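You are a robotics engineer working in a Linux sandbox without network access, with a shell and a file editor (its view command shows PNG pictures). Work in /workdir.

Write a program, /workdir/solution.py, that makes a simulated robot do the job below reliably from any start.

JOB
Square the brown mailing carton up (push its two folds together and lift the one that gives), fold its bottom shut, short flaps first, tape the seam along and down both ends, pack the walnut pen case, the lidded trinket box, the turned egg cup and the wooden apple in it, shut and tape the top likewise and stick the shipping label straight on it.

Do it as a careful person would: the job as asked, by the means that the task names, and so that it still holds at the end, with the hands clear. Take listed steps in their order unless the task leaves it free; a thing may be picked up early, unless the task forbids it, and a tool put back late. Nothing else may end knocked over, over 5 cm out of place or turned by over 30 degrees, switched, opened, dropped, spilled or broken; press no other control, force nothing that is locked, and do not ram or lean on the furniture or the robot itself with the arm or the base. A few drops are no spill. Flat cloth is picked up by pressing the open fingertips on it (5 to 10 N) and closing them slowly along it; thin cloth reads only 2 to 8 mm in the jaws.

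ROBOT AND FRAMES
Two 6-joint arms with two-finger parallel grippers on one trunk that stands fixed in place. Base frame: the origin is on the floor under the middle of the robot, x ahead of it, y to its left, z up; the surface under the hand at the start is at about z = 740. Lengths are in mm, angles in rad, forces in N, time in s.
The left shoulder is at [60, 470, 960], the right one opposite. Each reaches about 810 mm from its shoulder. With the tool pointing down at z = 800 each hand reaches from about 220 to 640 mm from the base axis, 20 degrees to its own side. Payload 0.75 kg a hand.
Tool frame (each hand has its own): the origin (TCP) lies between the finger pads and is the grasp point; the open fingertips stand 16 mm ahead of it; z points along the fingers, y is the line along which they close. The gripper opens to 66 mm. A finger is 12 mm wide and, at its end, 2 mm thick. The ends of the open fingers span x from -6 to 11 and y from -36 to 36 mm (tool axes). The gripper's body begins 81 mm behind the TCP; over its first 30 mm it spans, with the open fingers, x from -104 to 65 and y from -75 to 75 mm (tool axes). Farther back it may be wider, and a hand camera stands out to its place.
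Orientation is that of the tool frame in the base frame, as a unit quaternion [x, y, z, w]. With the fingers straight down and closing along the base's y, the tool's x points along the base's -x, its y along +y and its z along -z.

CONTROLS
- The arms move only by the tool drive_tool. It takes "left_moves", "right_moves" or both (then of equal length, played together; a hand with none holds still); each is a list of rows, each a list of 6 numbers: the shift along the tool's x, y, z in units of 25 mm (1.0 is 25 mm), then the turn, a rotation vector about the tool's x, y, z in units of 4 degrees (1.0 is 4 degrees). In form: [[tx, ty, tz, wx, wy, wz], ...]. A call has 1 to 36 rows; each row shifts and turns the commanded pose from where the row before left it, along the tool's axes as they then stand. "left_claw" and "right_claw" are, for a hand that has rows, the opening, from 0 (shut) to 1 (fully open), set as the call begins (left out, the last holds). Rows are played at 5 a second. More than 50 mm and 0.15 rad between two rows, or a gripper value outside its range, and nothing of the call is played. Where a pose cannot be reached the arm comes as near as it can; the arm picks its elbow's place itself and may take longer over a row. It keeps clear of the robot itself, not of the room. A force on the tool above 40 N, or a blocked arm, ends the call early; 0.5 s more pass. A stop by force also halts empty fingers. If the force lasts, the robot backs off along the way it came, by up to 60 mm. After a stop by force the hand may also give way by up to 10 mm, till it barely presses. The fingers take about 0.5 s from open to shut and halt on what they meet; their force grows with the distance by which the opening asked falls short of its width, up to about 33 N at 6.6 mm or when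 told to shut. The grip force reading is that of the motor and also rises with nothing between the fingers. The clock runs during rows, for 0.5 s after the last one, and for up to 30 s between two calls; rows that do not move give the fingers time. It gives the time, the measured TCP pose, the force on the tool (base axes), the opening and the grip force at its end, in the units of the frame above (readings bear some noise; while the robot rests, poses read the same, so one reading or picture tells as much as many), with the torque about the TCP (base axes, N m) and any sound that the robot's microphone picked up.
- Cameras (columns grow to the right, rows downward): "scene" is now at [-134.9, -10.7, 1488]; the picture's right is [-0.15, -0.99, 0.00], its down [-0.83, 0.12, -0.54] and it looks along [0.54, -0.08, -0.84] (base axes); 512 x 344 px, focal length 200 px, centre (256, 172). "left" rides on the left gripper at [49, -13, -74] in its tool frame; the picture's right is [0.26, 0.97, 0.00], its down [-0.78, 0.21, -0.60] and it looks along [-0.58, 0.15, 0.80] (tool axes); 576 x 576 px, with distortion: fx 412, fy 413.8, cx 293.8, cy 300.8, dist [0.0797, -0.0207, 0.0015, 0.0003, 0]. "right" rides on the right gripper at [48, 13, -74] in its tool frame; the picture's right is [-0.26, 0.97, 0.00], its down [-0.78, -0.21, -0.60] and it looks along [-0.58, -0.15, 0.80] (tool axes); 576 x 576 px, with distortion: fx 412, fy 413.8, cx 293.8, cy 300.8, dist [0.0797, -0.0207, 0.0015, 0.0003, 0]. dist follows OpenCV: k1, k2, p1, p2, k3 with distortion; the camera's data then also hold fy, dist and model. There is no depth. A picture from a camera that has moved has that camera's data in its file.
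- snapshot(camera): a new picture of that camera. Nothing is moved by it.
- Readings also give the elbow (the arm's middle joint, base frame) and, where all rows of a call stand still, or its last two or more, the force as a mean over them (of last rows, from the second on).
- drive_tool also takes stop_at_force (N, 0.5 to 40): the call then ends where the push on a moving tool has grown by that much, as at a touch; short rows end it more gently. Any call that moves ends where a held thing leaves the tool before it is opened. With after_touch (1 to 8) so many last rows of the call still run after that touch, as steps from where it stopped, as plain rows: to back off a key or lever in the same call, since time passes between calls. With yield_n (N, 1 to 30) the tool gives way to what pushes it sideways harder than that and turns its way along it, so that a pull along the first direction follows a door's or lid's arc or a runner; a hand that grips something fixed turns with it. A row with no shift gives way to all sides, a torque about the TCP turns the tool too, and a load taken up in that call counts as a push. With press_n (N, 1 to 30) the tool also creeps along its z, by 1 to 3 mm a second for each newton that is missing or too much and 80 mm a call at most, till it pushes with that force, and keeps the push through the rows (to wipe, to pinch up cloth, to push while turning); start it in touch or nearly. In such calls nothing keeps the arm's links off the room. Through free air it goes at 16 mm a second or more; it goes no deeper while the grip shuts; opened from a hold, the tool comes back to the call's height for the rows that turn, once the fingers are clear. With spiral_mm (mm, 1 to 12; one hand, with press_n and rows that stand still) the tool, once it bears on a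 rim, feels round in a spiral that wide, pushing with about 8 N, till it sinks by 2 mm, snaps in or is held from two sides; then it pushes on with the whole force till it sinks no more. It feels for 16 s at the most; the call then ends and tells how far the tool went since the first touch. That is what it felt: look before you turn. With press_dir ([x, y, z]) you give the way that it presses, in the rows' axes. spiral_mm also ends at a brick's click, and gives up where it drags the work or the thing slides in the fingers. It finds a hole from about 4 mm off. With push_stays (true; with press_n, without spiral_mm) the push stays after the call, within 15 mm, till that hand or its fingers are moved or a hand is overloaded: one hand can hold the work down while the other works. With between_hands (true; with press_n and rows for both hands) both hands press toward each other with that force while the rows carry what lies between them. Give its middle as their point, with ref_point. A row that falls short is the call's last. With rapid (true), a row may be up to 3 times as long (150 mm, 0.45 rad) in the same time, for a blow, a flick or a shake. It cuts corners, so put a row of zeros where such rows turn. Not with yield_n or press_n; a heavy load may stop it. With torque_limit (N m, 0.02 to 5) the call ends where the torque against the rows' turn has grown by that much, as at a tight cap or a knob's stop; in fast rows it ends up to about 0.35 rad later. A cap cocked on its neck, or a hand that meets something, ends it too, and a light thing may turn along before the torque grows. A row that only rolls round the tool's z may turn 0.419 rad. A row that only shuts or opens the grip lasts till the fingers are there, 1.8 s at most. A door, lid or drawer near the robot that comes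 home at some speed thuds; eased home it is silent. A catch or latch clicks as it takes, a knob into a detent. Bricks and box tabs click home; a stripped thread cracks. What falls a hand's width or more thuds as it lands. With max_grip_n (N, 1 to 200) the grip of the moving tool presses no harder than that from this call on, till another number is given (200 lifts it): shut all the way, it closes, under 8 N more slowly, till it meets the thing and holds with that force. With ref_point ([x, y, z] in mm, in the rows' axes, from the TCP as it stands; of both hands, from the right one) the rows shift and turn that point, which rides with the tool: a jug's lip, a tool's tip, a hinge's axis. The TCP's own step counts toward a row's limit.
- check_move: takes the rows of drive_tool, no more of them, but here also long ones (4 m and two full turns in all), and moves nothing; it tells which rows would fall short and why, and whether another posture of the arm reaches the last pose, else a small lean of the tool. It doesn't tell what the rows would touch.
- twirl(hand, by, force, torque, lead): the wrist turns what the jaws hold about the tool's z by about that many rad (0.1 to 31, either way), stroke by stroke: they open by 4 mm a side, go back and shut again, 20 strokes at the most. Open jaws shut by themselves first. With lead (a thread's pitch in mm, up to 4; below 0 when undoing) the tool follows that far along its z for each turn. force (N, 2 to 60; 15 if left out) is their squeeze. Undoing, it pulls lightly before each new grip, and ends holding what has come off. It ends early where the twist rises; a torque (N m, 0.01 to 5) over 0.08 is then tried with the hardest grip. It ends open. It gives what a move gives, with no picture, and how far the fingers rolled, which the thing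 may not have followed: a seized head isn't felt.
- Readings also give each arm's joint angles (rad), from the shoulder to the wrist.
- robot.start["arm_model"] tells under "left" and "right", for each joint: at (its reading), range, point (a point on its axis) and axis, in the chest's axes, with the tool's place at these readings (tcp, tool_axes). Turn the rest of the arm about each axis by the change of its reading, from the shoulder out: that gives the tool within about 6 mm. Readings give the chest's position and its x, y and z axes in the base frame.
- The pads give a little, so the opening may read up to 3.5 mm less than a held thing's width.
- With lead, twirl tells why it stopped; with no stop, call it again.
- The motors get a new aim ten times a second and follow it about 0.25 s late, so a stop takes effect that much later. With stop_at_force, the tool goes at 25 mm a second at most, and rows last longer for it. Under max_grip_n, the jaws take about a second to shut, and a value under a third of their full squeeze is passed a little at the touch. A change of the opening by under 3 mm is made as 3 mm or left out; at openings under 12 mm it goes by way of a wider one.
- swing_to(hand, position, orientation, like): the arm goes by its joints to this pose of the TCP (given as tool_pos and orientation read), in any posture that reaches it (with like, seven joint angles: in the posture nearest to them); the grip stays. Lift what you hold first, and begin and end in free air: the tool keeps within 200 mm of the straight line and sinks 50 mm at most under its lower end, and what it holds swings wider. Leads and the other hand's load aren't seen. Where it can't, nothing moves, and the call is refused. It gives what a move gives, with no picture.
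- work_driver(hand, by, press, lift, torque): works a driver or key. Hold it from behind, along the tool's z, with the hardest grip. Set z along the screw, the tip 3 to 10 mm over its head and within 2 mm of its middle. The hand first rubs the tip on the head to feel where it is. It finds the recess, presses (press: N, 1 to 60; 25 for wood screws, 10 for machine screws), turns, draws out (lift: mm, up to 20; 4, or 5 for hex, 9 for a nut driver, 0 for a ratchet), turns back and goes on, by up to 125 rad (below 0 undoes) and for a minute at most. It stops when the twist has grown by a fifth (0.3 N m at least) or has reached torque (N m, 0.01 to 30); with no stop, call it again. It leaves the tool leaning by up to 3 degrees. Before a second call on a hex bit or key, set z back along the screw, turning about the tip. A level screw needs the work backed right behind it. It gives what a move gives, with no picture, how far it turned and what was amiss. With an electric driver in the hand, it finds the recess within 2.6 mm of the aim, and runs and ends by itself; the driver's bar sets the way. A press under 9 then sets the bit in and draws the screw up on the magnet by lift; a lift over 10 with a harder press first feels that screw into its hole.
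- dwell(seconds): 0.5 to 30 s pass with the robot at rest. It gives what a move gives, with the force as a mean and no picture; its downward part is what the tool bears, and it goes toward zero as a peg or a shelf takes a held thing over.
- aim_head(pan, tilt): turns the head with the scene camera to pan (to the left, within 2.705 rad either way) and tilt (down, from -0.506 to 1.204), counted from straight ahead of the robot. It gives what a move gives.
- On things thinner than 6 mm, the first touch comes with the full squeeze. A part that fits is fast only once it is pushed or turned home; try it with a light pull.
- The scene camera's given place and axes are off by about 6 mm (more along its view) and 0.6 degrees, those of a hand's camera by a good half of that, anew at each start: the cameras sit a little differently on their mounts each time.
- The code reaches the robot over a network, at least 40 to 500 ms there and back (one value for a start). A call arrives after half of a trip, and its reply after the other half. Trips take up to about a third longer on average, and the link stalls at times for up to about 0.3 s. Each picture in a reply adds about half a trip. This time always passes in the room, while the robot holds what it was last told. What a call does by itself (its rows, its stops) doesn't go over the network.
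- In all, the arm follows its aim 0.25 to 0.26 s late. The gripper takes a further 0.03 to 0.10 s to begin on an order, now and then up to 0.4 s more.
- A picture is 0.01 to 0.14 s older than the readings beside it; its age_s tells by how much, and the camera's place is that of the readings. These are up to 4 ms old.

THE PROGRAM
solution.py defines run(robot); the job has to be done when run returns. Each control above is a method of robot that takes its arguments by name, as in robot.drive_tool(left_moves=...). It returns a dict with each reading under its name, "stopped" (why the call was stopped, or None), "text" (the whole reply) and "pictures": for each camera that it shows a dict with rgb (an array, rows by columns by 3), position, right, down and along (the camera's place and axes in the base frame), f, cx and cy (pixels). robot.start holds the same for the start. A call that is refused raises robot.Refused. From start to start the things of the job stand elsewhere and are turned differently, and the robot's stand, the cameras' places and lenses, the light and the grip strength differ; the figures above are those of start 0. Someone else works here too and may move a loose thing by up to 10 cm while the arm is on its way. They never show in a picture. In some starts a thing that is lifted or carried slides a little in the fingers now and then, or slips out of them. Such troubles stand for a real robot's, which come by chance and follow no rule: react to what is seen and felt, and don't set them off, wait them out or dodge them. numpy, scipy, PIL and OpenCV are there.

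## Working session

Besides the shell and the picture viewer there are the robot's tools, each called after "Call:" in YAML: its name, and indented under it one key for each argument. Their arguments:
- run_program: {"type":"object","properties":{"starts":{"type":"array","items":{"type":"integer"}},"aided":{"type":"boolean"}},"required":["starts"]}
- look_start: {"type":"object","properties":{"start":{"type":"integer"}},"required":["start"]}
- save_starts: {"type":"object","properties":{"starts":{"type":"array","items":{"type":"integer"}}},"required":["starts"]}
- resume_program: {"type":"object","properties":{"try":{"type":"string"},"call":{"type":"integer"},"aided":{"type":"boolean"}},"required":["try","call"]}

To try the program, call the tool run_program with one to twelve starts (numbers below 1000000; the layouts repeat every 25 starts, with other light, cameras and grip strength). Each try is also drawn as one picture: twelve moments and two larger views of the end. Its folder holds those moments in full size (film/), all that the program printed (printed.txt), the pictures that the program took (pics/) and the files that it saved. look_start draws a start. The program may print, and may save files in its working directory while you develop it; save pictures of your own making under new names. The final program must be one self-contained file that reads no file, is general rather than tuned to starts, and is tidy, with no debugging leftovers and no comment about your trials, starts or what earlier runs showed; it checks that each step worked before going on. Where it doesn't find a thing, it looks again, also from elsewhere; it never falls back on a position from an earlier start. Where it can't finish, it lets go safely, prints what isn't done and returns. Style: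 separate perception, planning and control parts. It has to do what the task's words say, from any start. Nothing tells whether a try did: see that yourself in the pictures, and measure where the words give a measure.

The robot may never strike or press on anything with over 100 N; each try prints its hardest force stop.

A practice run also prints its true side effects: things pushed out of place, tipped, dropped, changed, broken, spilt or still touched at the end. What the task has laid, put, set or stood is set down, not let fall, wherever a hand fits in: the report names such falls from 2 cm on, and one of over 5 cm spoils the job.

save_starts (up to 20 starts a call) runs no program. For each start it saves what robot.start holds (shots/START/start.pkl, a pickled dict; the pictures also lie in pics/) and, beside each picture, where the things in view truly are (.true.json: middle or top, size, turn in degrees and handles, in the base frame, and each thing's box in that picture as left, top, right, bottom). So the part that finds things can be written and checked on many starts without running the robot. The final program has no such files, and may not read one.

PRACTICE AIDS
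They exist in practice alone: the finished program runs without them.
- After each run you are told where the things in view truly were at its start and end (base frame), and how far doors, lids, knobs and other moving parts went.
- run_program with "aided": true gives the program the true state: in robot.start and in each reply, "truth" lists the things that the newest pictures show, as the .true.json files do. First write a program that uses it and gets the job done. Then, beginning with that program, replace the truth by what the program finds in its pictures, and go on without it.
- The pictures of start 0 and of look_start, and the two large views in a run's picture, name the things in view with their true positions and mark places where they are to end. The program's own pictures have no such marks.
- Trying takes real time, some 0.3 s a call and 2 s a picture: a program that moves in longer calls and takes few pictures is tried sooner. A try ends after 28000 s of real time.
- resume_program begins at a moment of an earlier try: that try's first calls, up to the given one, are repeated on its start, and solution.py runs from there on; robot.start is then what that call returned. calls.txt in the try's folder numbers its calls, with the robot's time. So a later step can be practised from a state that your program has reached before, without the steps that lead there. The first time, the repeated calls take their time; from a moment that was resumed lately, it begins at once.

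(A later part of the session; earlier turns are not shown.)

Call:
run_program:
  starts: [104,107,112,113,115,116,117,118,120,122,123,124]
  aided: true

```text
start 104: the program ran to its end; ended at 2253 s after 1311 calls; force stops 0; side effects: none; picture: runs/084_start104/film.png
truly, at the start (base frame, mm): brown mailing carton middle [405.0, -150.0, 742.0], turned -90.0 degrees; walnut pen case middle [667.0, -227.0, 753.0], turned -71.0 degrees; brown mailing carton inside top [360.0, -150.0, 813.0], turned -90.0 degrees; lidded trinket box middle [514.0, 12.0, 761.0], turned -66.0 degrees; turned egg cup middle [420.0, 12.0, 761.0], turned 89.0 degrees; wooden apple middle [360.0, 170.0, 760.0], turned -154.0 degrees; shipping label middle [598.0, 80.0, 815.0], turned -90.0 degrees; brown mailing carton left bottom flap middle [323.0, -115.0, 748.0], turned to 0.0 degrees (shut 90.0, open 0.0); brown mailing carton back wall middle [405.0, -290.0, 751.0], turned to 178.0 degrees (shut 90.0, open 0.0); brown mailing carton left wall middle [405.0, -115.0, 748.0], turned to 2.0 degrees (shut 90.0, open 0.0); brown mailing carton back top flap middle [491.0, -290.0, 751.0], turned to 0.0 degrees (shut 90.0, open 0.0); brown mailing carton back bottom flap middle [319.0, -290.0, 751.0], turned to 0.0 degrees (shut 90.0, open 0.0); brown mailing carton front bottom flap middle [319.0, -150.0, 742.0], turned to 0.0 degrees (shut 90.0, open 0.0); brown mailing carton left top flap middle [487.0, -115.0, 748.0], turned to 0.0 degrees (shut 90.0, open 0.0); brown mailing carton front top flap middle [491.0, -150.0, 742.0], turned to 0.0 degrees (shut 90.0, open 0.0); label feeder middle [631.0, 80.0, 777.0], turned -90.0 degrees
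truly, at the end (base frame, mm): brown mailing carton middle [322.0, -137.0, 792.0], turned 132.0 degrees; shipping label middle [402.0, -67.0, 845.0], turned -137.0 degrees
truly, parts that move: brown mailing carton left bottom flap turns from 90 (shut) to 0 (open) degrees: 0 at the start, 0 to 93.5 on the way, 89.7 at the end; brown mailing carton back wall turns from 90 (shut) to 0 (open) degrees: 178 at the start, 45 to 178 on the way, 90.1 at the end; brown mailing carton left wall turns from 90 (shut) to 0 (open) degrees: 2 at the start, 2 to 135 on the way, 89.9 at the end; brown mailing carton back top flap turns from 90 (shut) to 0 (open) degrees: 0 at the start, -117.2 to 90.3 on the way, 90.2 at the end; brown mailing carton back bottom flap turns from 90 (shut) to 0 (open) degrees: 0 at the start, -0.4 to 90.3 on the way, 89.9 at the end; brown mailing carton front bottom flap turns from 90 (shut) to 0 (open) degrees: 0 at the start, -1.7 to 90.3 on the way, 90 at the end; brown mailing carton left top flap turns from 90 (shut) to 0 (open) degrees: 0 at the start, -0.8 to 97 on the way, 89.9 at the end; brown mailing carton front top flap turns from 90 (shut) to 0 (open) degrees: 0 at the start, -124 to 90.3 on the way, 90.2 at the end
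Trouble with the step 'tape the bottom': the tape isn't on all of the seam.
failed at call 485
Trouble with the step 'tape the top': the tape gun has slid in the fingers.
failed at call 1081
ended at call 1311

start 107: the program ran to its end; ended at 1719 s after 1077 calls; force stops 0; side effects: none; picture: runs/084_start107/film.png
truly, at the start (base frame, mm): brown mailing carton middle [392.0, -262.0, 742.0], turned -94.0 degrees; walnut pen case middle [596.0, -255.0, 753.0], turned -87.0 degrees; brown mailing carton inside top [348.0, -258.0, 813.0], turned -94.0 degrees; lidded trinket box middle [382.0, 24.0, 761.0], turned 18.0 degrees; turned egg cup middle [281.0, -94.0, 761.0], turned 19.0 degrees; wooden apple middle [401.0, -84.0, 760.0], turned -66.0 degrees; shipping label middle [554.0, -49.0, 815.0], turned -83.0 degrees; brown mailing carton back wall middle [383.0, -401.0, 751.0], turned to 178.0 degrees (shut 90.0, open 0.0); brown mailing carton back top flap middle [469.0, -407.0, 751.0], turned to 0.0 degrees (shut 90.0, open 0.0); brown mailing carton back bottom flap middle [297.0, -395.0, 751.0], turned to 0.0 degrees (shut 90.0, open 0.0); brown mailing carton left wall middle [395.0, -227.0, 748.0], turned to 2.0 degrees (shut 90.0, open 0.0); brown mailing carton front top flap middle [479.0, -267.0, 742.0], turned to 0.0 degrees (shut 90.0, open 0.0); brown mailing carton left top flap middle [477.0, -232.0, 748.0], turned to 0.0 degrees (shut 90.0, open 0.0); brown mailing carton front bottom flap middle [306.0, -256.0, 742.0], turned to 0.0 degrees (shut 90.0, open 0.0); brown mailing carton left bottom flap middle [313.0, -221.0, 748.0], turned to 0.0 degrees (shut 90.0, open 0.0); red tape gun middle [472.0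, -601.0, 769.0], turned 5.0 degrees
truly, at the end (base frame, mm): brown mailing carton middle [437.0, -29.0, 792.0], turned -45.0 degrees; shipping label middle [409.0, -64.0, 845.0], turned -135.0 degrees
truly, parts that move: brown mailing carton back wall turns from 90 (shut) to 0 (open) degrees: 178 at the start, 45 to 178 on the way, 89.6 at the end; brown mailing carton back top flap turns from 90 (shut) to 0 (open) degrees: 0 at the start, -124 to 90.3 on the way, 90.2 at the end; brown mailing carton back bottom flap turns from 90 (shut) to 0 (open) degrees: 0 at the start, -10.9 to 90.3 on the way, 90.1 at the end; brown mailing carton left wall turns from 90 (shut) to 0 (open) degrees: 2 at the start, 2 to 135 on the way, 90.4 at the end; brown mailing carton front top flap turns from 90 (shut) to 0 (open) degrees: 0 at the start, -102.8 to 90.3 on the way, 90.3 at the end; brown mailing carton left top flap turns from 90 (shut) to 0 (open) degrees: 0 at the start, 0 to 95.1 on the way, 89.9 at the end; brown mailing carton front bottom flap turns from 90 (shut) to 0 (open) degrees: 0 at the start, -9.8 to 90.3 on the way, 90 at the end; brown mailing carton left bottom flap turns from 90 (shut) to 0 (open) degrees: 0 at the start, -0.2 to 94.8 on the way, 89.7 at the end
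Trouble with the step 'fold the bottom shut': a move was stopped (stopped in row 2 (left hand): the arm was blocked; the commanded pose is now the measured one).
failed at call 296
Trouble with the step 'let go': a move was stopped (out of reach).
ended at call 1077

start 112: the program ran to its end; ended at 1797 s after 1064 calls; force stops 0; side effects: none; picture: runs/084_start112/film.png
truly, at the start (base frame, mm): brown mailing carton middle [403.0, -99.0, 742.0], turned -71.0 degrees; walnut pen case middle [649.0, -178.0, 753.0], turned -72.0 degrees; brown mailing carton inside top [361.0, -113.0, 813.0], turned -71.0 degrees; lidded trinket box middle [563.0, 93.0, 761.0], turned -29.0 degrees; turned egg cup middle [373.0, 65.0, 761.0], turned -85.0 degrees; wooden apple middle [326.0, 157.0, 760.0], turned 24.0 degrees; shipping label middle [669.0, 130.0, 815.0], turned -74.0 degrees; brown mailing carton back wall middle [448.0, -232.0, 751.0], turned to 178.0 degrees (shut 90.0, open 0.0); brown mailing carton back bottom flap middle [366.0, -259.0, 751.0], turned to 0.0 degrees (shut 90.0, open 0.0); brown mailing carton back top flap middle [530.0, -204.0, 751.0], turned to 0.0 degrees (shut 90.0, open 0.0); brown mailing carton front bottom flap middle [321.0, -126.0, 742.0], turned to 0.0 degrees (shut 90.0, open 0.0); red tape gun middle [552.0, -476.0, 769.0], turned 0.0 degrees; brown mailing carton front top flap middle [485.0, -72.0, 742.0], turned to 0.0 degrees (shut 90.0, open 0.0); brown mailing carton left wall middle [392.0, -66.0, 748.0], turned to 2.0 degrees (shut 90.0, open 0.0); brown mailing carton left bottom flap middle [314.0, -92.0, 748.0], turned to 0.0 degrees (shut 90.0, open 0.0); brown mailing carton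 left top flap middle [470.0, -40.0, 748.0], turned to 0.0 degrees (shut 90.0, open 0.0)
truly, at the end (base frame, mm): brown mailing carton middle [436.0, -29.0, 792.0], turned -47.0 degrees; shipping label middle [408.0, -56.0, 845.0], turned -137.0 degrees
truly, parts that move: brown mailing carton back wall turns from 90 (shut) to 0 (open) degrees: 178 at the start, 45 to 178 on the way, 90.2 at the end; brown mailing carton back bottom flap turns from 90 (shut) to 0 (open) degrees: 0 at the start, -0.3 to 90.3 on the way, 90 at the end; brown mailing carton back top flap turns from 90 (shut) to 0 (open) degrees: 0 at the start, -131 to 90.3 on the way, 90.2 at the end; brown mailing carton front bottom flap turns from 90 (shut) to 0 (open) degrees: 0 at the start, -0.8 to 90.3 on the way, 90 at the end; brown mailing carton front top flap turns from 90 (shut) to 0 (open) degrees: 0 at the start, -113.7 to 90.3 on the way, 90.2 at the end; brown mailing carton left wall turns from 90 (shut) to 0 (open) degrees: 2 at the start, 2 to 135 on the way, 89.8 at the end; brown mailing carton left bottom flap turns from 90 (shut) to 0 (open) degrees: 0 at the start, 0 to 93.3 on the way, 89.7 at the end; brown mailing carton left top flap turns from 90 (shut) to 0 (open) degrees: 0 at the start, 0 to 101.3 on the way, 89.9 at the end
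Trouble with the step 'make room': the trinket box has been moved.
failed at call 241
ended at call 1064

start 113: the program ran to its end; ended at 2202 s after 1277 calls; force stops 0; side effects: none; picture: runs/084_start113/film.png
truly, at the start (base frame, mm): brown mailing carton middle [434.0, -127.0, 742.0], turned -94.0 degrees; walnut pen case middle [669.0, -128.0, 753.0], turned -63.0 degrees; brown mailing carton inside top [390.0, -124.0, 813.0], turned -94.0 degrees; lidded trinket box middle [380.0, 60.0, 761.0], turned 75.0 degrees; turned egg cup middle [386.0, 141.0, 761.0], turned 141.0 degrees; wooden apple middle [456.0, 30.0, 760.0], turned -93.0 degrees; shipping label middle [593.0, 45.0, 815.0], turned -66.0 degrees; brown mailing carton back bottom flap middle [338.0, -261.0, 751.0], turned to 0.0 degrees (shut 90.0, open 0.0); brown mailing carton back wall middle [424.0, -267.0, 751.0], turned to 178.0 degrees (shut 90.0, open 0.0); brown mailing carton front bottom flap middle [348.0, -121.0, 742.0], turned to 0.0 degrees (shut 90.0, open 0.0); brown mailing carton left bottom flap middle [354.0, -87.0, 748.0], turned to 0.0 degrees (shut 90.0, open 0.0); brown mailing carton left wall middle [437.0, -92.0, 748.0], turned to 2.0 degrees (shut 90.0, open 0.0); brown mailing carton back top flap middle [511.0, -273.0, 751.0], turned to 0.0 degrees (shut 90.0, open 0.0); brown mailing carton front top flap middle [520.0, -134.0, 742.0], turned to 0.0 degrees (shut 90.0, open 0.0); brown mailing carton left top flap middle [519.0, -98.0, 748.0], turned to 0.0 degrees (shut 90.0, open 0.0); red tape gun middle [470.0, -467.0, 769.0], turned 10.0 degrees
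truly, at the end (base frame, mm): brown mailing carton middle [339.0, -138.0, 792.0], turned 136.0 degrees; shipping label middle [415.0, -63.0, 845.0], turned -132.0 degrees
truly, parts that move: brown mailing carton back bottom flap turns from 90 (shut) to 0 (open) degrees: 0 at the start, -1.6 to 90.3 on the way, 90 at the end; brown mailing carton back wall turns from 90 (shut) to 0 (open) degrees: 178 at the start, 45 to 178 on the way, 89.9 at the end; brown mailing carton front bottom flap turns from 90 (shut) to 0 (open) degrees: 0 at the start, -1.8 to 90.4 on the way, 90 at the end; brown mailing carton left bottom flap turns from 90 (shut) to 0 (open) degrees: 0 at the start, -0.2 to 93.8 on the way, 89.7 at the end; brown mailing carton left wall turns from 90 (shut) to 0 (open) degrees: 2 at the start, 2 to 135 on the way, 90.1 at the end; brown mailing carton back top flap turns from 90 (shut) to 0 (open) degrees: 0 at the start, -122.4 to 90.3 on the way, 90.1 at the end; brown mailing carton front top flap turns from 90 (shut) to 0 (open) degrees: 0 at the start, -115.3 to 90.3 on the way, 90.1 at the end; brown mailing carton left top flap turns from 90 (shut) to 0 (open) degrees: 0 at the start, 0 to 94.4 on the way, 89.8 at the end
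Trouble with the step 'make room': the egg cup has been moved.
failed at call 103
Trouble with the step 'make room': a move was stopped (stopped in row 3 (right hand): the held thing left the tool; the commanded pose is now the measured one).
failed at call 204
Trouble with the step 'tape the top': the tape isn't on all of the seam.
failed at call 994
ended at call 1277

start 115: the program ran to its end; ended at 2095 s after 1119 calls; force stops 0; side effects: none; picture: runs/084_start115/film.png
truly, at the start (base frame, mm): brown mailing carton middle [389.0, -119.0, 742.0], turned -100.0 degrees; walnut pen case middle [632.0, -67.0, 753.0], turned 45.0 degrees; brown mailing carton inside top [345.0, -111.0, 813.0], turned -100.0 degrees; lidded trinket box middle [305.0, 83.0, 761.0], turned -91.0 degrees; turned egg cup middle [392.0, 207.0, 761.0], turned 84.0 degrees; wooden apple middle [406.0, 108.0, 760.0], turned -54.0 degrees; shipping label middle [584.0, 159.0, 815.0], turned -98.0 degrees; brown mailing carton front bottom flap middle [304.0, -104.0, 742.0], turned to 0.0 degrees (shut 90.0, open 0.0); brown mailing carton left bottom flap middle [314.0, -70.0, 748.0], turned to 0.0 degrees (shut 90.0, open 0.0); brown mailing carton left wall middle [395.0, -84.0, 748.0], turned to 2.0 degrees (shut 90.0, open 0.0); brown mailing carton back bottom flap middle [280.0, -242.0, 751.0], turned to 0.0 degrees (shut 90.0, open 0.0); brown mailing carton back wall middle [366.0, -257.0, 751.0], turned to 178.0 degrees (shut 90.0, open 0.0); brown mailing carton left top flap middle [476.0, -98.0, 748.0], turned to 0.0 degrees (shut 90.0, open 0.0); brown mailing carton front top flap middle [474.0, -133.0, 742.0], turned to 0.0 degrees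 (shut 90.0, open 0.0); brown mailing carton back top flap middle [451.0, -271.0, 751.0], turned to 0.0 degrees (shut 90.0, open 0.0); label feeder middle [616.0, 155.0, 777.0], turned -98.0 degrees
truly, at the end (base frame, mm): brown mailing carton middle [437.0, -39.0, 792.0], turned -48.0 degrees; shipping label middle [410.0, -63.0, 845.0], turned -139.0 degrees
truly, parts that move: brown mailing carton front bottom flap turns from 90 (shut) to 0 (open) degrees: 0 at the start, -2.2 to 90.3 on the way, 90 at the end; brown mailing carton left bottom flap turns from 90 (shut) to 0 (open) degrees: 0 at the start, 0 to 93.6 on the way, 89.7 at the end; brown mailing carton left wall turns from 90 (shut) to 0 (open) degrees: 2 at the start, 2 to 135 on the way, 90.1 at the end; brown mailing carton back bottom flap turns from 90 (shut) to 0 (open) degrees: 0 at the start, -0.8 to 90.3 on the way, 90.1 at the end; brown mailing carton back wall turns from 90 (shut) to 0 (open) degrees: 178 at the start, 45 to 178 on the way, 89.9 at the end; brown mailing carton left top flap turns from 90 (shut) to 0 (open) degrees: 0 at the start, 0 to 100.5 on the way, 89.9 at the end; brown mailing carton front top flap turns from 90 (shut) to 0 (open) degrees: 0 at the start, -116.7 to 90.3 on the way, 90.2 at the end; brown mailing carton back top flap turns from 90 (shut) to 0 (open) degrees: 0 at the start, -122.1 to 90.3 on the way, 90.2 at the end
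Trouble with the step 'pack the apple': the apple has been moved.
failed at call 765
ended at call 1119

start 116: the program ran to its end; ended at 1664 s after 944 calls; force stops 0; side effects: none; picture: runs/084_start116/film.png
truly, at the start (base frame, mm): walnut pen case middle [620.0, -185.0, 753.0], turned 36.0 degrees; brown mailing carton inside top [360.0, -250.0, 813.0], turned -90.0 degrees; lidded trinket box middle [301.0, -90.0, 761.0], turned 109.0 degrees; turned egg cup middle [335.0, 2.0, 761.0], turned -83.0 degrees; wooden apple middle [488.0, -67.0, 760.0], turned -130.0 degrees; shipping label middle [598.0, -20.0, 815.0], turned -90.0 degrees; brown mailing carton back wall middle [405.0, -390.0, 751.0], turned to 178.0 degrees (shut 90.0, open 0.0); brown mailing carton back bottom flap middle [319.0, -390.0, 751.0], turned to 0.0 degrees (shut 90.0, open 0.0); brown mailing carton back top flap middle [491.0, -390.0, 751.0], turned to 0.0 degrees (shut 90.0, open 0.0); brown mailing carton front bottom flap middle [319.0, -250.0, 742.0], turned to 0.0 degrees (shut 90.0, open 0.0); brown mailing carton left wall middle [405.0, -215.0, 748.0], turned to 2.0 degrees (shut 90.0, open 0.0); brown mailing carton front top flap middle [491.0, -250.0, 742.0], turned to 0.0 degrees (shut 90.0, open 0.0); brown mailing carton left bottom flap middle [322.0, -215.0, 748.0], turned to 0.0 degrees (shut 90.0, open 0.0); brown mailing carton left top flap middle [487.0, -215.0, 748.0], turned to 0.0 degrees (shut 90.0, open 0.0); red tape gun middle [434.0, -626.0, 769.0], turned 10.0 degrees; vane hub middle [650.0, 465.0, 753.0], turned -90.0 degrees
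truly, at the end (base frame, mm): brown mailing carton middle [427.0, -32.0, 792.0], turned -48.0 degrees; shipping label middle [401.0, -56.0, 845.0], turned -137.0 degrees
truly, parts that move: brown mailing carton back wall turns from 90 (shut) to 0 (open) degrees: 178 at the start, 45 to 178 on the way, 90.2 at the end; brown mailing carton back bottom flap turns from 90 (shut) to 0 (open) degrees: 0 at the start, -2.2 to 90.3 on the way, 90.1 at the end; brown mailing carton back top flap turns from 90 (shut) to 0 (open) degrees: 0 at the start, -118.6 to 90.3 on the way, 90.2 at the end; brown mailing carton front bottom flap turns from 90 (shut) to 0 (open) degrees: 0 at the start, -2.4 to 90.3 on the way, 90 at the end; brown mailing carton left wall turns from 90 (shut) to 0 (open) degrees: 2 at the start, 2 to 135 on the way, 89.8 at the end; brown mailing carton front top flap turns from 90 (shut) to 0 (open) degrees: 0 at the start, -119 to 90.3 on the way, 90.2 at the end; brown mailing carton left bottom flap turns from 90 (shut) to 0 (open) degrees: 0 at the start, 0 to 92.9 on the way, 89.7 at the end; brown mailing carton left top flap turns from 90 (shut) to 0 (open) degrees: 0 at the start, 0 to 99.1 on the way, 89.9 at the end
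ended at call 944

start 117: the program ran to its end; ended at 1085 s after 653 calls; force stops 0; side effects: order carton left is still touched; picture: runs/084_start117/film.png
truly, at the start (base frame, mm): brown mailing carton middle [425.0, -132.0, 742.0], turned -93.0 degrees; walnut pen case middle [590.0, -140.0, 753.0], turned 91.0 degrees; brown mailing carton inside top [380.0, -129.0, 813.0], turned -93.0 degrees; lidded trinket box middle [410.0, 57.0, 761.0], turned -61.0 degrees; turned egg cup middle [675.0, -163.0, 761.0], turned -79.0 degrees; wooden apple middle [311.0, 50.0, 760.0], turned -69.0 degrees; shipping label middle [618.0, 109.0, 815.0], turned -107.0 degrees; brown mailing carton back bottom flap middle [330.0, -266.0, 751.0], turned to 0.0 degrees (shut 90.0, open 0.0); brown mailing carton back wall middle [416.0, -272.0, 751.0], turned to 178.0 degrees (shut 90.0, open 0.0); brown mailing carton front bottom flap middle [339.0, -127.0, 742.0], turned to 0.0 degrees (shut 90.0, open 0.0); brown mailing carton left bottom flap middle [345.0, -92.0, 748.0], turned to 0.0 degrees (shut 90.0, open 0.0); brown mailing carton left wall middle [427.0, -97.0, 748.0], turned to 2.0 degrees (shut 90.0, open 0.0); brown mailing carton back top flap middle [502.0, -277.0, 751.0], turned to 0.0 degrees (shut 90.0, open 0.0); brown mailing carton front top flap middle [511.0, -137.0, 742.0], turned to 0.0 degrees (shut 90.0, open 0.0); brown mailing carton left top flap middle [509.0, -102.0, 748.0], turned to 0.0 degrees (shut 90.0, open 0.0); red tape gun middle [493.0, -553.0, 769.0], turned 10.0 degrees
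truly, at the end (base frame, mm): brown mailing carton middle [268.0, -151.0, 861.0], turned -28.0 degrees; walnut pen case middle [378.0, -471.0, 753.0], turned -180.0 degrees; brown mailing carton inside top [302.0, -88.0, 906.0], turned -28.0 degrees; lidded trinket box middle [617.0, -380.0, 761.0], turned -166.0 degrees; turned egg cup middle [377.0, -529.0, 761.0], turned 132.0 degrees; wooden apple middle [578.0, -441.0, 760.0], turned -26.0 degrees; shipping label middle [618.0, 109.0, 815.0], turned -107.0 degrees; brown mailing carton front bottom flap middle [270.0, -147.0, 947.0], turned to 6.7 degrees (shut 90.0, open 0.0); brown mailing carton back bottom flap middle [331.0, -30.0, 947.0], turned to 12.6 degrees (shut 90.0, open 0.0); brown mailing carton right bottom flap middle [365.0, -122.0, 918.0], turned to 73.2 degrees (shut 90.0, open 0.0)
truly, parts that move: brown mailing carton back bottom flap turns from 90 (shut) to 0 (open) degrees: 0 at the start, -1.9 to 45.3 on the way, 12.6 at the end; brown mailing carton back wall turns from 90 (shut) to 0 (open) degrees: 178 at the start, 45 to 178 on the way, 89.2 at the end; brown mailing carton front bottom flap turns from 90 (shut) to 0 (open) degrees: 0 at the start, -2.8 to 17.9 on the way, 6.7 at the end; brown mailing carton left bottom flap turns from 90 (shut) to 0 (open) degrees: 0 at the start, 0 to 94.6 on the way, 80.8 at the end; brown mailing carton left wall turns from 90 (shut) to 0 (open) degrees: 2 at the start, 2 to 135 on the way, 90.8 at the end; brown mailing carton back top flap turns from 90 (shut) to 0 (open) degrees: 0 at the start, -12 to 3.8 on the way, 1 at the end; brown mailing carton front top flap turns from 90 (shut) to 0 (open) degrees: 0 at the start, 0 to 21.8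 on the way, 9.2 at the end; brown mailing carton left top flap turns from 90 (shut) to 0 (open) degrees: 0 at the start, -0.3 to 0 on the way, -0.2 at the end
Trouble with the step 'fold the bottom shut': the carton isn't as it should be.
failed at call 319
Trouble with the step 'tape the bottom': the carton isn't as it should be.
failed at call 358
Trouble with the step 'tape the bottom': a move was stopped (stopped in row 2 (left hand): the held thing left the tool; the commanded pose is now the measured one).
failed at call 406
Trouble with the step 'tape the bottom': the tape doesn't catch.
failed at call 595
Trouble with the step 'let go': a move was stopped (stopped in row 5 (right hand): the arm was blocked; the commanded pose is now the measured one).
Trouble with the step 'tape the bottom': the carton isn't as it should be.
failed at call 627
Trouble with the step 'tape the bottom': the carton isn't as it should be.
failed at call 633
Trouble with the step 'tape the bottom': the carton isn't as it should be.
failed at call 639
Trouble with the step 'tape the bottom': the carton isn't as it should be.
failed at call 645
Trouble with the step 'tape the bottom': the carton isn't as it should be.
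failed at call 651
Not done from tape the bottom call 653

start 118: the program ran to its end; ended at 1699 s after 1003 calls; force stops 0; side effects: none; picture: runs/084_start118/film.png
truly, at the start (base frame, mm): brown mailing carton middle [372.0, -154.0, 742.0], turned -108.0 degrees; walnut pen case middle [578.0, 10.0, 753.0], turned 63.0 degrees; brown mailing carton inside top [329.0, -140.0, 813.0], turned -108.0 degrees; lidded trinket box middle [295.0, 116.0, 761.0], turned 170.0 degrees; turned egg cup middle [403.0, 114.0, 761.0], turned 11.0 degrees; wooden apple middle [284.0, 212.0, 760.0], turned -164.0 degrees; shipping label middle [487.0, 171.0, 815.0], turned -96.0 degrees; brown mailing carton left wall middle [383.0, -121.0, 748.0], turned to 2.0 degrees (shut 90.0, open 0.0); brown mailing carton left top flap middle [461.0, -147.0, 748.0], turned to 0.0 degrees (shut 90.0, open 0.0); brown mailing carton front top flap middle [453.0, -181.0, 742.0], turned to 0.0 degrees (shut 90.0, open 0.0); brown mailing carton back wall middle [327.0, -287.0, 751.0], turned to 178.0 degrees (shut 90.0, open 0.0); brown mailing carton left bottom flap middle [304.0, -95.0, 748.0], turned to 0.0 degrees (shut 90.0, open 0.0); brown mailing carton back top flap middle [409.0, -314.0, 751.0], turned to 0.0 degrees (shut 90.0, open 0.0); brown mailing carton front bottom flap middle [290.0, -127.0, 742.0], turned to 0.0 degrees (shut 90.0, open 0.0); brown mailing carton back bottom flap middle [245.0, -259.0, 751.0], turned to 0.0 degrees (shut 90.0, open 0.0); label feeder middle [520.0, 167.0, 777.0], turned -96.0 degrees
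truly, at the end (base frame, mm): brown mailing carton middle [436.0, -29.0, 792.0], turned -47.0 degrees; shipping label middle [412.0, -56.0, 845.0], turned -135.0 degrees; red tape gun middle [408.0, -481.0, 769.0], turned 9.0 degrees
truly, parts that move: brown mailing carton left wall turns from 90 (shut) to 0 (open) degrees: 2 at the start, 2 to 135 on the way, 90 at the end; brown mailing carton left top flap turns from 90 (shut) to 0 (open) degrees: 0 at the start, 0 to 103 on the way, 89.9 at the end; brown mailing carton front top flap turns from 90 (shut) to 0 (open) degrees: 0 at the start, -116.3 to 90.3 on the way, 90.3 at the end; brown mailing carton back wall turns from 90 (shut) to 0 (open) degrees: 178 at the start, 45 to 178 on the way, 90 at the end; brown mailing carton left bottom flap turns from 90 (shut) to 0 (open) degrees: 0 at the start, -0.6 to 92.5 on the way, 89.7 at the end; brown mailing carton back top flap turns from 90 (shut) to 0 (open) degrees: 0 at the start, -123.3 to 90.3 on the way, 90.2 at the end; brown mailing carton front bottom flap turns from 90 (shut) to 0 (open) degrees: 0 at the start, 0 to 90.3 on the way, 90 at the end; brown mailing carton back bottom flap turns from 90 (shut) to 0 (open) degrees: 0 at the start, 0 to 90.3 on the way, 90.1 at the end
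ended at call 1003

start 120: the program ran to its end; ended at 989 s after 517 calls; force stops 1, the hardest at 59 N; side effects: none; picture: runs/084_start120/film.png
truly, at the start (base frame, mm): brown mailing carton middle [405.0, -150.0, 742.0], turned -90.0 degrees; walnut pen case middle [635.0, -234.0, 753.0], turned 50.0 degrees; brown mailing carton inside top [360.0, -150.0, 813.0], turned -90.0 degrees; lidded trinket box middle [581.0, -46.0, 761.0], turned -99.0 degrees; turned egg cup middle [515.0, 40.0, 761.0], turned 63.0 degrees; wooden apple middle [346.0, 152.0, 760.0], turned 65.0 degrees; shipping label middle [598.0, 80.0, 815.0], turned -90.0 degrees; brown mailing carton back wall middle [405.0, -290.0, 751.0], turned to 178.0 degrees (shut 90.0, open 0.0); brown mailing carton back bottom flap middle [319.0, -290.0, 751.0], turned to 0.0 degrees (shut 90.0, open 0.0); brown mailing carton back top flap middle [491.0, -290.0, 751.0], turned to 0.0 degrees (shut 90.0, open 0.0); brown mailing carton left bottom flap middle [323.0, -115.0, 748.0], turned to 0.0 degrees (shut 90.0, open 0.0); brown mailing carton left wall middle [405.0, -115.0, 748.0], turned to 2.0 degrees (shut 90.0, open 0.0); brown mailing carton front bottom flap middle [319.0, -150.0, 742.0], turned to 0.0 degrees (shut 90.0, open 0.0); brown mailing carton front top flap middle [491.0, -150.0, 742.0], turned to 0.0 degrees (shut 90.0, open 0.0); brown mailing carton left top flap middle [487.0, -115.0, 748.0], turned to 0.0 degrees (shut 90.0, open 0.0); label feeder middle [631.0, 80.0, 777.0], turned -90.0 degrees
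truly, at the end (base frame, mm): brown mailing carton middle [443.0, -37.0, 792.0], turned -50.0 degrees; walnut pen case middle [600.0, -433.0, 753.0], turned -176.0 degrees; brown mailing carton inside top [387.0, -83.0, 748.0], turned -50.0 degrees; lidded trinket box middle [642.0, -355.0, 761.0], turned 171.0 degrees; turned egg cup middle [638.0, -491.0, 761.0], turned -72.0 degrees; wooden apple middle [321.0, -487.0, 760.0], turned -130.0 degrees; shipping label middle [598.0, 80.0, 815.0], turned -90.0 degrees; red tape gun middle [437.0, -529.0, 769.0], turned 7.0 degrees; brown mailing carton left top flap middle [319.0, -1.0, 875.0], turned to -0.0 degrees (shut 90.0, open 0.0)
truly, parts that move: brown mailing carton back wall turns from 90 (shut) to 0 (open) degrees: 178 at the start, 45 to 178 on the way, 89.8 at the end; brown mailing carton back bottom flap turns from 90 (shut) to 0 (open) degrees: 0 at the start, -0.2 to 90.3 on the way, 90.1 at the end; brown mailing carton back top flap turns from 90 (shut) to 0 (open) degrees: 0 at the start, -0.2 to 3.7 on the way, 0.7 at the end; brown mailing carton left bottom flap turns from 90 (shut) to 0 (open) degrees: 0 at the start, 0 to 92.6 on the way, 89.8 at the end; brown mailing carton left wall turns from 90 (shut) to 0 (open) degrees: 2 at the start, 2 to 135 on the way, 90.2 at the end; brown mailing carton front bottom flap turns from 90 (shut) to 0 (open) degrees: 0 at the start, 0 to 90.3 on the way, 90.1 at the end; brown mailing carton front top flap turns from 90 (shut) to 0 (open) degrees: 0 at the start, 0 to 4 on the way, 0.3 at the end; brown mailing carton left top flap turns from 90 (shut) to 0 (open) degrees: 0 at the start, 0 to 0 on the way, -0 at the end
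Trouble with the step 'stand it upright': a move was stopped (stopped in row 1 (right hand): the force on the tool passed its limit at 59 N (the readings are from after the stop); the commanded pose is now the measured one).
failed at call 475
Trouble with the step 'stand it upright': the carton isn't as it should be.
failed at call 485
Trouble with the step 'stand it upright': the carton isn't as it should be.
failed at call 490
Trouble with the step 'stand it upright': the carton isn't as it should be.
failed at call 495
Trouble with the step 'stand it upright': the carton isn't as it should be.
failed at call 500
Trouble with the step 'stand it upright': the carton isn't as it should be.
failed at call 505
Trouble with the step 'stand it upright': the carton isn't as it should be.
failed at call 510
Trouble with the step 'stand it upright': the carton isn't as it should be.
failed at call 515
Not done from stand it upright call 517

start 122: the program ran to its end; ended at 1319 s after 850 calls; force stops 0; side effects: none; picture: runs/084_start122/film.png
truly, at the start (base frame, mm): brown mailing carton middle [319.0, -112.0, 742.0], turned -89.0 degrees; walnut pen case middle [560.0, -150.0, 753.0], turned -64.0 degrees; brown mailing carton inside top [274.0, -113.0, 813.0], turned -89.0 degrees; lidded trinket box middle [290.0, 137.0, 761.0], turned -1.0 degrees; turned egg cup middle [313.0, 62.0, 761.0], turned 44.0 degrees; wooden apple middle [529.0, -15.0, 760.0], turned 80.0 degrees; shipping label middle [458.0, 116.0, 815.0], turned -59.0 degrees; brown mailing carton left wall middle [318.0, -77.0, 748.0], turned to 2.0 degrees (shut 90.0, open 0.0); brown mailing carton back wall middle [322.0, -252.0, 751.0], turned to 178.0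 degrees (shut 90.0, open 0.0); brown mailing carton left top flap middle [400.0, -75.0, 748.0], turned to 0.0 degrees (shut 90.0, open 0.0); brown mailing carton front top flap middle [405.0, -110.0, 742.0], turned to 0.0 degrees (shut 90.0, open 0.0); brown mailing carton left bottom flap middle [236.0, -79.0, 748.0], turned to 0.0 degrees (shut 90.0, open 0.0); brown mailing carton back top flap middle [408.0, -250.0, 751.0], turned to 0.0 degrees (shut 90.0, open 0.0); brown mailing carton back bottom flap middle [235.0, -254.0, 751.0], turned to 0.0 degrees (shut 90.0, open 0.0); label feeder middle [486.0, 133.0, 777.0], turned -59.0 degrees; red tape gun middle [411.0, -436.0, 769.0], turned 21.0 degrees
truly, at the end (base frame, mm): brown mailing carton middle [441.0, -31.0, 792.0], turned -48.0 degrees; walnut pen case middle [380.0, -88.0, 760.0], turned 131.0 degrees; brown mailing carton inside top [388.0, -79.0, 748.0], turned -48.0 degrees; lidded trinket box middle [418.0, -52.0, 765.0], turned -50.0 degrees; turned egg cup middle [404.0, -114.0, 794.0], turned 148.0 degrees; wooden apple middle [575.0, -164.0, 760.0], turned 81.0 degrees; shipping label middle [458.0, 116.0, 815.0], turned -59.0 degrees
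truly, parts that move: brown mailing carton left wall turns from 90 (shut) to 0 (open) degrees: 2 at the start, 2 to 135 on the way, 90.3 at the end; brown mailing carton back wall turns from 90 (shut) to 0 (open) degrees: 178 at the start, 45 to 178 on the way, 89.7 at the end; brown mailing carton left top flap turns from 90 (shut) to 0 (open) degrees: 0 at the start, 0 to 0 on the way, -0 at the end; brown mailing carton front top flap turns from 90 (shut) to 0 (open) degrees: 0 at the start, -105.1 to 4.1 on the way, -55 at the end; brown mailing carton left bottom flap turns from 90 (shut) to 0 (open) degrees: 0 at the start, -1 to 92.9 on the way, 89.8 at the end; brown mailing carton back top flap turns from 90 (shut) to 0 (open) degrees: 0 at the start, -122.5 to 4.2 on the way, -64.6 at the end; brown mailing carton back bottom flap turns from 90 (shut) to 0 (open) degrees: 0 at the start, -1.6 to 90.3 on the way, 90.1 at the end; brown mailing carton front bottom flap turns from 90 (shut) to 0 (open) degrees: 0 at the start, -4.3 to 90.3 on the way, 90.1 at the end
Trouble with the step 'pack the pen case': a move was stopped (stopped in row 20 (right hand): the held thing left the tool; the commanded pose is now the measured one).
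failed at call 707
Trouble with the step 'pack the apple': the apple doesn't get into the carton.
failed at call 806
Trouble with the step 'pack the apple': the apple doesn't get into the carton.
failed at call 812
Trouble with the step 'pack the apple': the apple doesn't get into the carton.
failed at call 818
Trouble with the step 'pack the apple': the apple doesn't get into the carton.
failed at call 824
Trouble with the step 'pack the apple': the apple doesn't get into the carton.
failed at call 830
Trouble with the step 'pack the apple': the apple doesn't get into the carton.
failed at call 836
Trouble with the step 'pack the apple': the apple doesn't get into the carton.
failed at call 842
Trouble with the step 'pack the apple': the apple doesn't get into the carton.
failed at call 848
Not done from pack the apple call 850

start 123: the program ran to its end; ended at 635 s after 376 calls; force stops 1, the hardest at 42 N; side effects: none; picture: runs/084_start123/film.png
truly, at the start (base frame, mm): brown mailing carton middle [400.0, -140.0, 742.0], turned -101.0 degrees; walnut pen case middle [620.0, -290.0, 753.0], turned -16.0 degrees; brown mailing carton inside top [356.0, -131.0, 813.0], turned -101.0 degrees; lidded trinket box middle [632.0, -124.0, 761.0], turned -3.0 degrees; turned egg cup middle [409.0, 117.0, 761.0], turned -37.0 degrees; wooden apple middle [458.0, 30.0, 760.0], turned -166.0 degrees; shipping label middle [586.0, 14.0, 815.0], turned -82.0 degrees; brown mailing carton left bottom flap middle [326.0, -89.0, 748.0], turned to 0.0 degrees (shut 90.0, open 0.0); brown mailing carton left wall middle [406.0, -105.0, 748.0], turned to 2.0 degrees (shut 90.0, open 0.0); brown mailing carton back wall middle [373.0,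 -277.0, 751.0], turned to 178.0 degrees (shut 90.0, open 0.0); brown mailing carton back bottom flap middle [288.0, -260.0, 751.0], turned to 0.0 degrees (shut 90.0, open 0.0); brown mailing carton front bottom flap middle [315.0, -123.0, 742.0], turned to 0.0 degrees (shut 90.0, open 0.0); brown mailing carton back top flap middle [457.0, -294.0, 751.0], turned to 0.0 degrees (shut 90.0, open 0.0); brown mailing carton left top flap middle [487.0, -121.0, 748.0], turned to 0.0 degrees (shut 90.0, open 0.0); brown mailing carton front top flap middle [484.0, -156.0, 742.0], turned to 0.0 degrees (shut 90.0, open 0.0); label feeder middle [619.0, 19.0, 777.0], turned -82.0 degrees
truly, at the end (base frame, mm): brown mailing carton middle [307.0, -119.0, 861.0], turned -51.0 degrees; walnut pen case middle [493.0, -627.0, 753.0], turned 161.0 degrees; brown mailing carton inside top [363.0, -74.0, 906.0], turned -51.0 degrees; lidded trinket box middle [332.0, -586.0, 761.0], turned -96.0 degrees; turned egg cup middle [328.0, -449.0, 761.0], turned 127.0 degrees; wooden apple middle [587.0, -429.0, 760.0], turned 43.0 degrees; shipping label middle [586.0, 14.0, 815.0], turned -82.0 degrees; brown mailing carton right bottom flap middle [433.0, -159.0, 944.0], turned to 0.1 degrees (shut 90.0, open 0.0); brown mailing carton left bottom flap middle [297.0, 6.0, 944.0], turned to 0.0 degrees (shut 90.0, open 0.0); brown mailing carton front bottom flap middle [308.0, -119.0, 948.0], turned to 1.3 degrees (shut 90.0, open 0.0); red tape gun middle [434.0, -484.0, 769.0], turned 6.0 degrees; brown mailing carton back bottom flap middle [422.0, -34.0, 948.0], turned to 0.9 degrees (shut 90.0, open 0.0)
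truly, parts that move: brown mailing carton left bottom flap turns from 90 (shut) to 0 (open) degrees: 0 at the start, 0 to 0.3 on the way, 0 at the end; brown mailing carton left wall turns from 90 (shut) to 0 (open) degrees: 2 at the start, 2 to 135 on the way, 87.5 at the end; brown mailing carton back wall turns from 90 (shut) to 0 (open) degrees: 178 at the start, 45 to 178 on the way, 92.5 at the end; brown mailing carton back bottom flap turns from 90 (shut) to 0 (open) degrees: 0 at the start, 0 to 1.6 on the way, 0.9 at the end; brown mailing carton front bottom flap turns from 90 (shut) to 0 (open) degrees: 0 at the start, 0 to 1.3 on the way, 1.3 at the end; brown mailing carton back top flap turns from 90 (shut) to 0 (open) degrees: 0 at the start, 0 to 2.3 on the way, 1.8 at the end; brown mailing carton left top flap turns from 90 (shut) to 0 (open) degrees: 0 at the start, 0 to 0.3 on the way, 0.3 at the end; brown mailing carton front top flap turns from 90 (shut) to 0 (open) degrees: 0 at the start, 0 to 0.2 on the way, 0.2 at the end
Trouble with the step 'square the carton up': neither fold gives.
failed at call 255
Trouble with the step 'stand it bottom up': a move was stopped (stopped in row 1 (right hand): the force on the tool passed its limit at 42 N (the readings are from after the stop); the commanded pose is now the measured one).
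failed at call 334
Trouble with the step 'stand it bottom up': the carton isn't as it should be.
failed at call 344
Trouble with the step 'stand it bottom up': the carton isn't as it should be.
failed at call 349
Trouble with the step 'stand it bottom up': the carton isn't as it should be.
failed at call 354
Trouble with the step 'stand it bottom up': the carton isn't as it should be.
failed at call 359
Trouble with the step 'stand it bottom up': the carton isn't as it should be.
failed at call 364
Trouble with the step 'stand it bottom up': the carton isn't as it should be.
failed at call 369
Trouble with the step 'stand it bottom up': the carton isn't as it should be.
failed at call 374
Not done from stand it bottom up call 376

start 124: the program ran to its end; ended at 1783 s after 1036 calls; force stops 0; side effects: none; picture: runs/084_start124/film.png
truly, at the start (base frame, mm): brown mailing carton middle [405.0, -150.0, 742.0], turned -90.0 degrees; walnut pen case middle [633.0, -77.0, 753.0], turned 52.0 degrees; brown mailing carton inside top [360.0, -150.0, 813.0], turned -90.0 degrees; lidded trinket box middle [394.0, 9.0, 761.0], turned 79.0 degrees; turned egg cup middle [520.0, 84.0, 761.0], turned -163.0 degrees; wooden apple middle [394.0, 119.0, 760.0], turned 101.0 degrees; shipping label middle [598.0, 80.0, 815.0], turned -90.0 degrees; brown mailing carton back bottom flap middle [319.0, -290.0, 751.0], turned to 0.0 degrees (shut 90.0, open 0.0); brown mailing carton back wall middle [405.0, -290.0, 751.0], turned to 178.0 degrees (shut 90.0, open 0.0); brown mailing carton front bottom flap middle [319.0, -150.0, 742.0], turned to 0.0 degrees (shut 90.0, open 0.0); brown mailing carton left bottom flap middle [323.0, -115.0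, 748.0], turned to 0.0 degrees (shut 90.0, open 0.0); brown mailing carton left wall middle [405.0, -115.0, 748.0], turned to 2.0 degrees (shut 90.0, open 0.0); brown mailing carton back top flap middle [491.0, -290.0, 751.0], turned to 0.0 degrees (shut 90.0, open 0.0); brown mailing carton front top flap middle [491.0, -150.0, 742.0], turned to 0.0 degrees (shut 90.0, open 0.0); brown mailing carton left top flap middle [487.0, -115.0, 748.0], turned to 0.0 degrees (shut 90.0, open 0.0); label feeder middle [631.0, 80.0, 777.0], turned -90.0 degrees
truly, at the end (base frame, mm): brown mailing carton middle [434.0, -31.0, 792.0], turned -47.0 degrees; shipping label middle [405.0, -59.0, 845.0], turned -137.0 degrees; red tape gun middle [437.0, -530.0, 769.0], turned 8.0 degrees
truly, parts that move: brown mailing carton back bottom flap turns from 90 (shut) to 0 (open) degrees: 0 at the start, -0.8 to 90.3 on the way, 90.1 at the end; brown mailing carton back wall turns from 90 (shut) to 0 (open) degrees: 178 at the start, 45 to 178 on the way, 89.8 at the end; brown mailing carton front bottom flap turns from 90 (shut) to 0 (open) degrees: 0 at the start, -1.5 to 90.3 on the way, 90 at the end; brown mailing carton left bottom flap turns from 90 (shut) to 0 (open) degrees: 0 at the start, 0 to 92 on the way, 89.7 at the end; brown mailing carton left wall turns from 90 (shut) to 0 (open) degrees: 2 at the start, 2 to 135 on the way, 90.2 at the end; brown mailing carton back top flap turns from 90 (shut) to 0 (open) degrees: 0 at the start, -121.3 to 90.3 on the way, 90.2 at the end; brown mailing carton front top flap turns from 90 (shut) to 0 (open) degrees: 0 at the start, -118.7 to 90.3 on the way, 90.3 at the end; brown mailing carton left top flap turns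 from 90 (shut) to 0 (open) degrees: 0 at the start, 0 to 95.4 on the way, 89.9 at the end
Trouble with the step 'pack the pen case': the pen case has been moved.
failed at call 605
ended at call 1036
```

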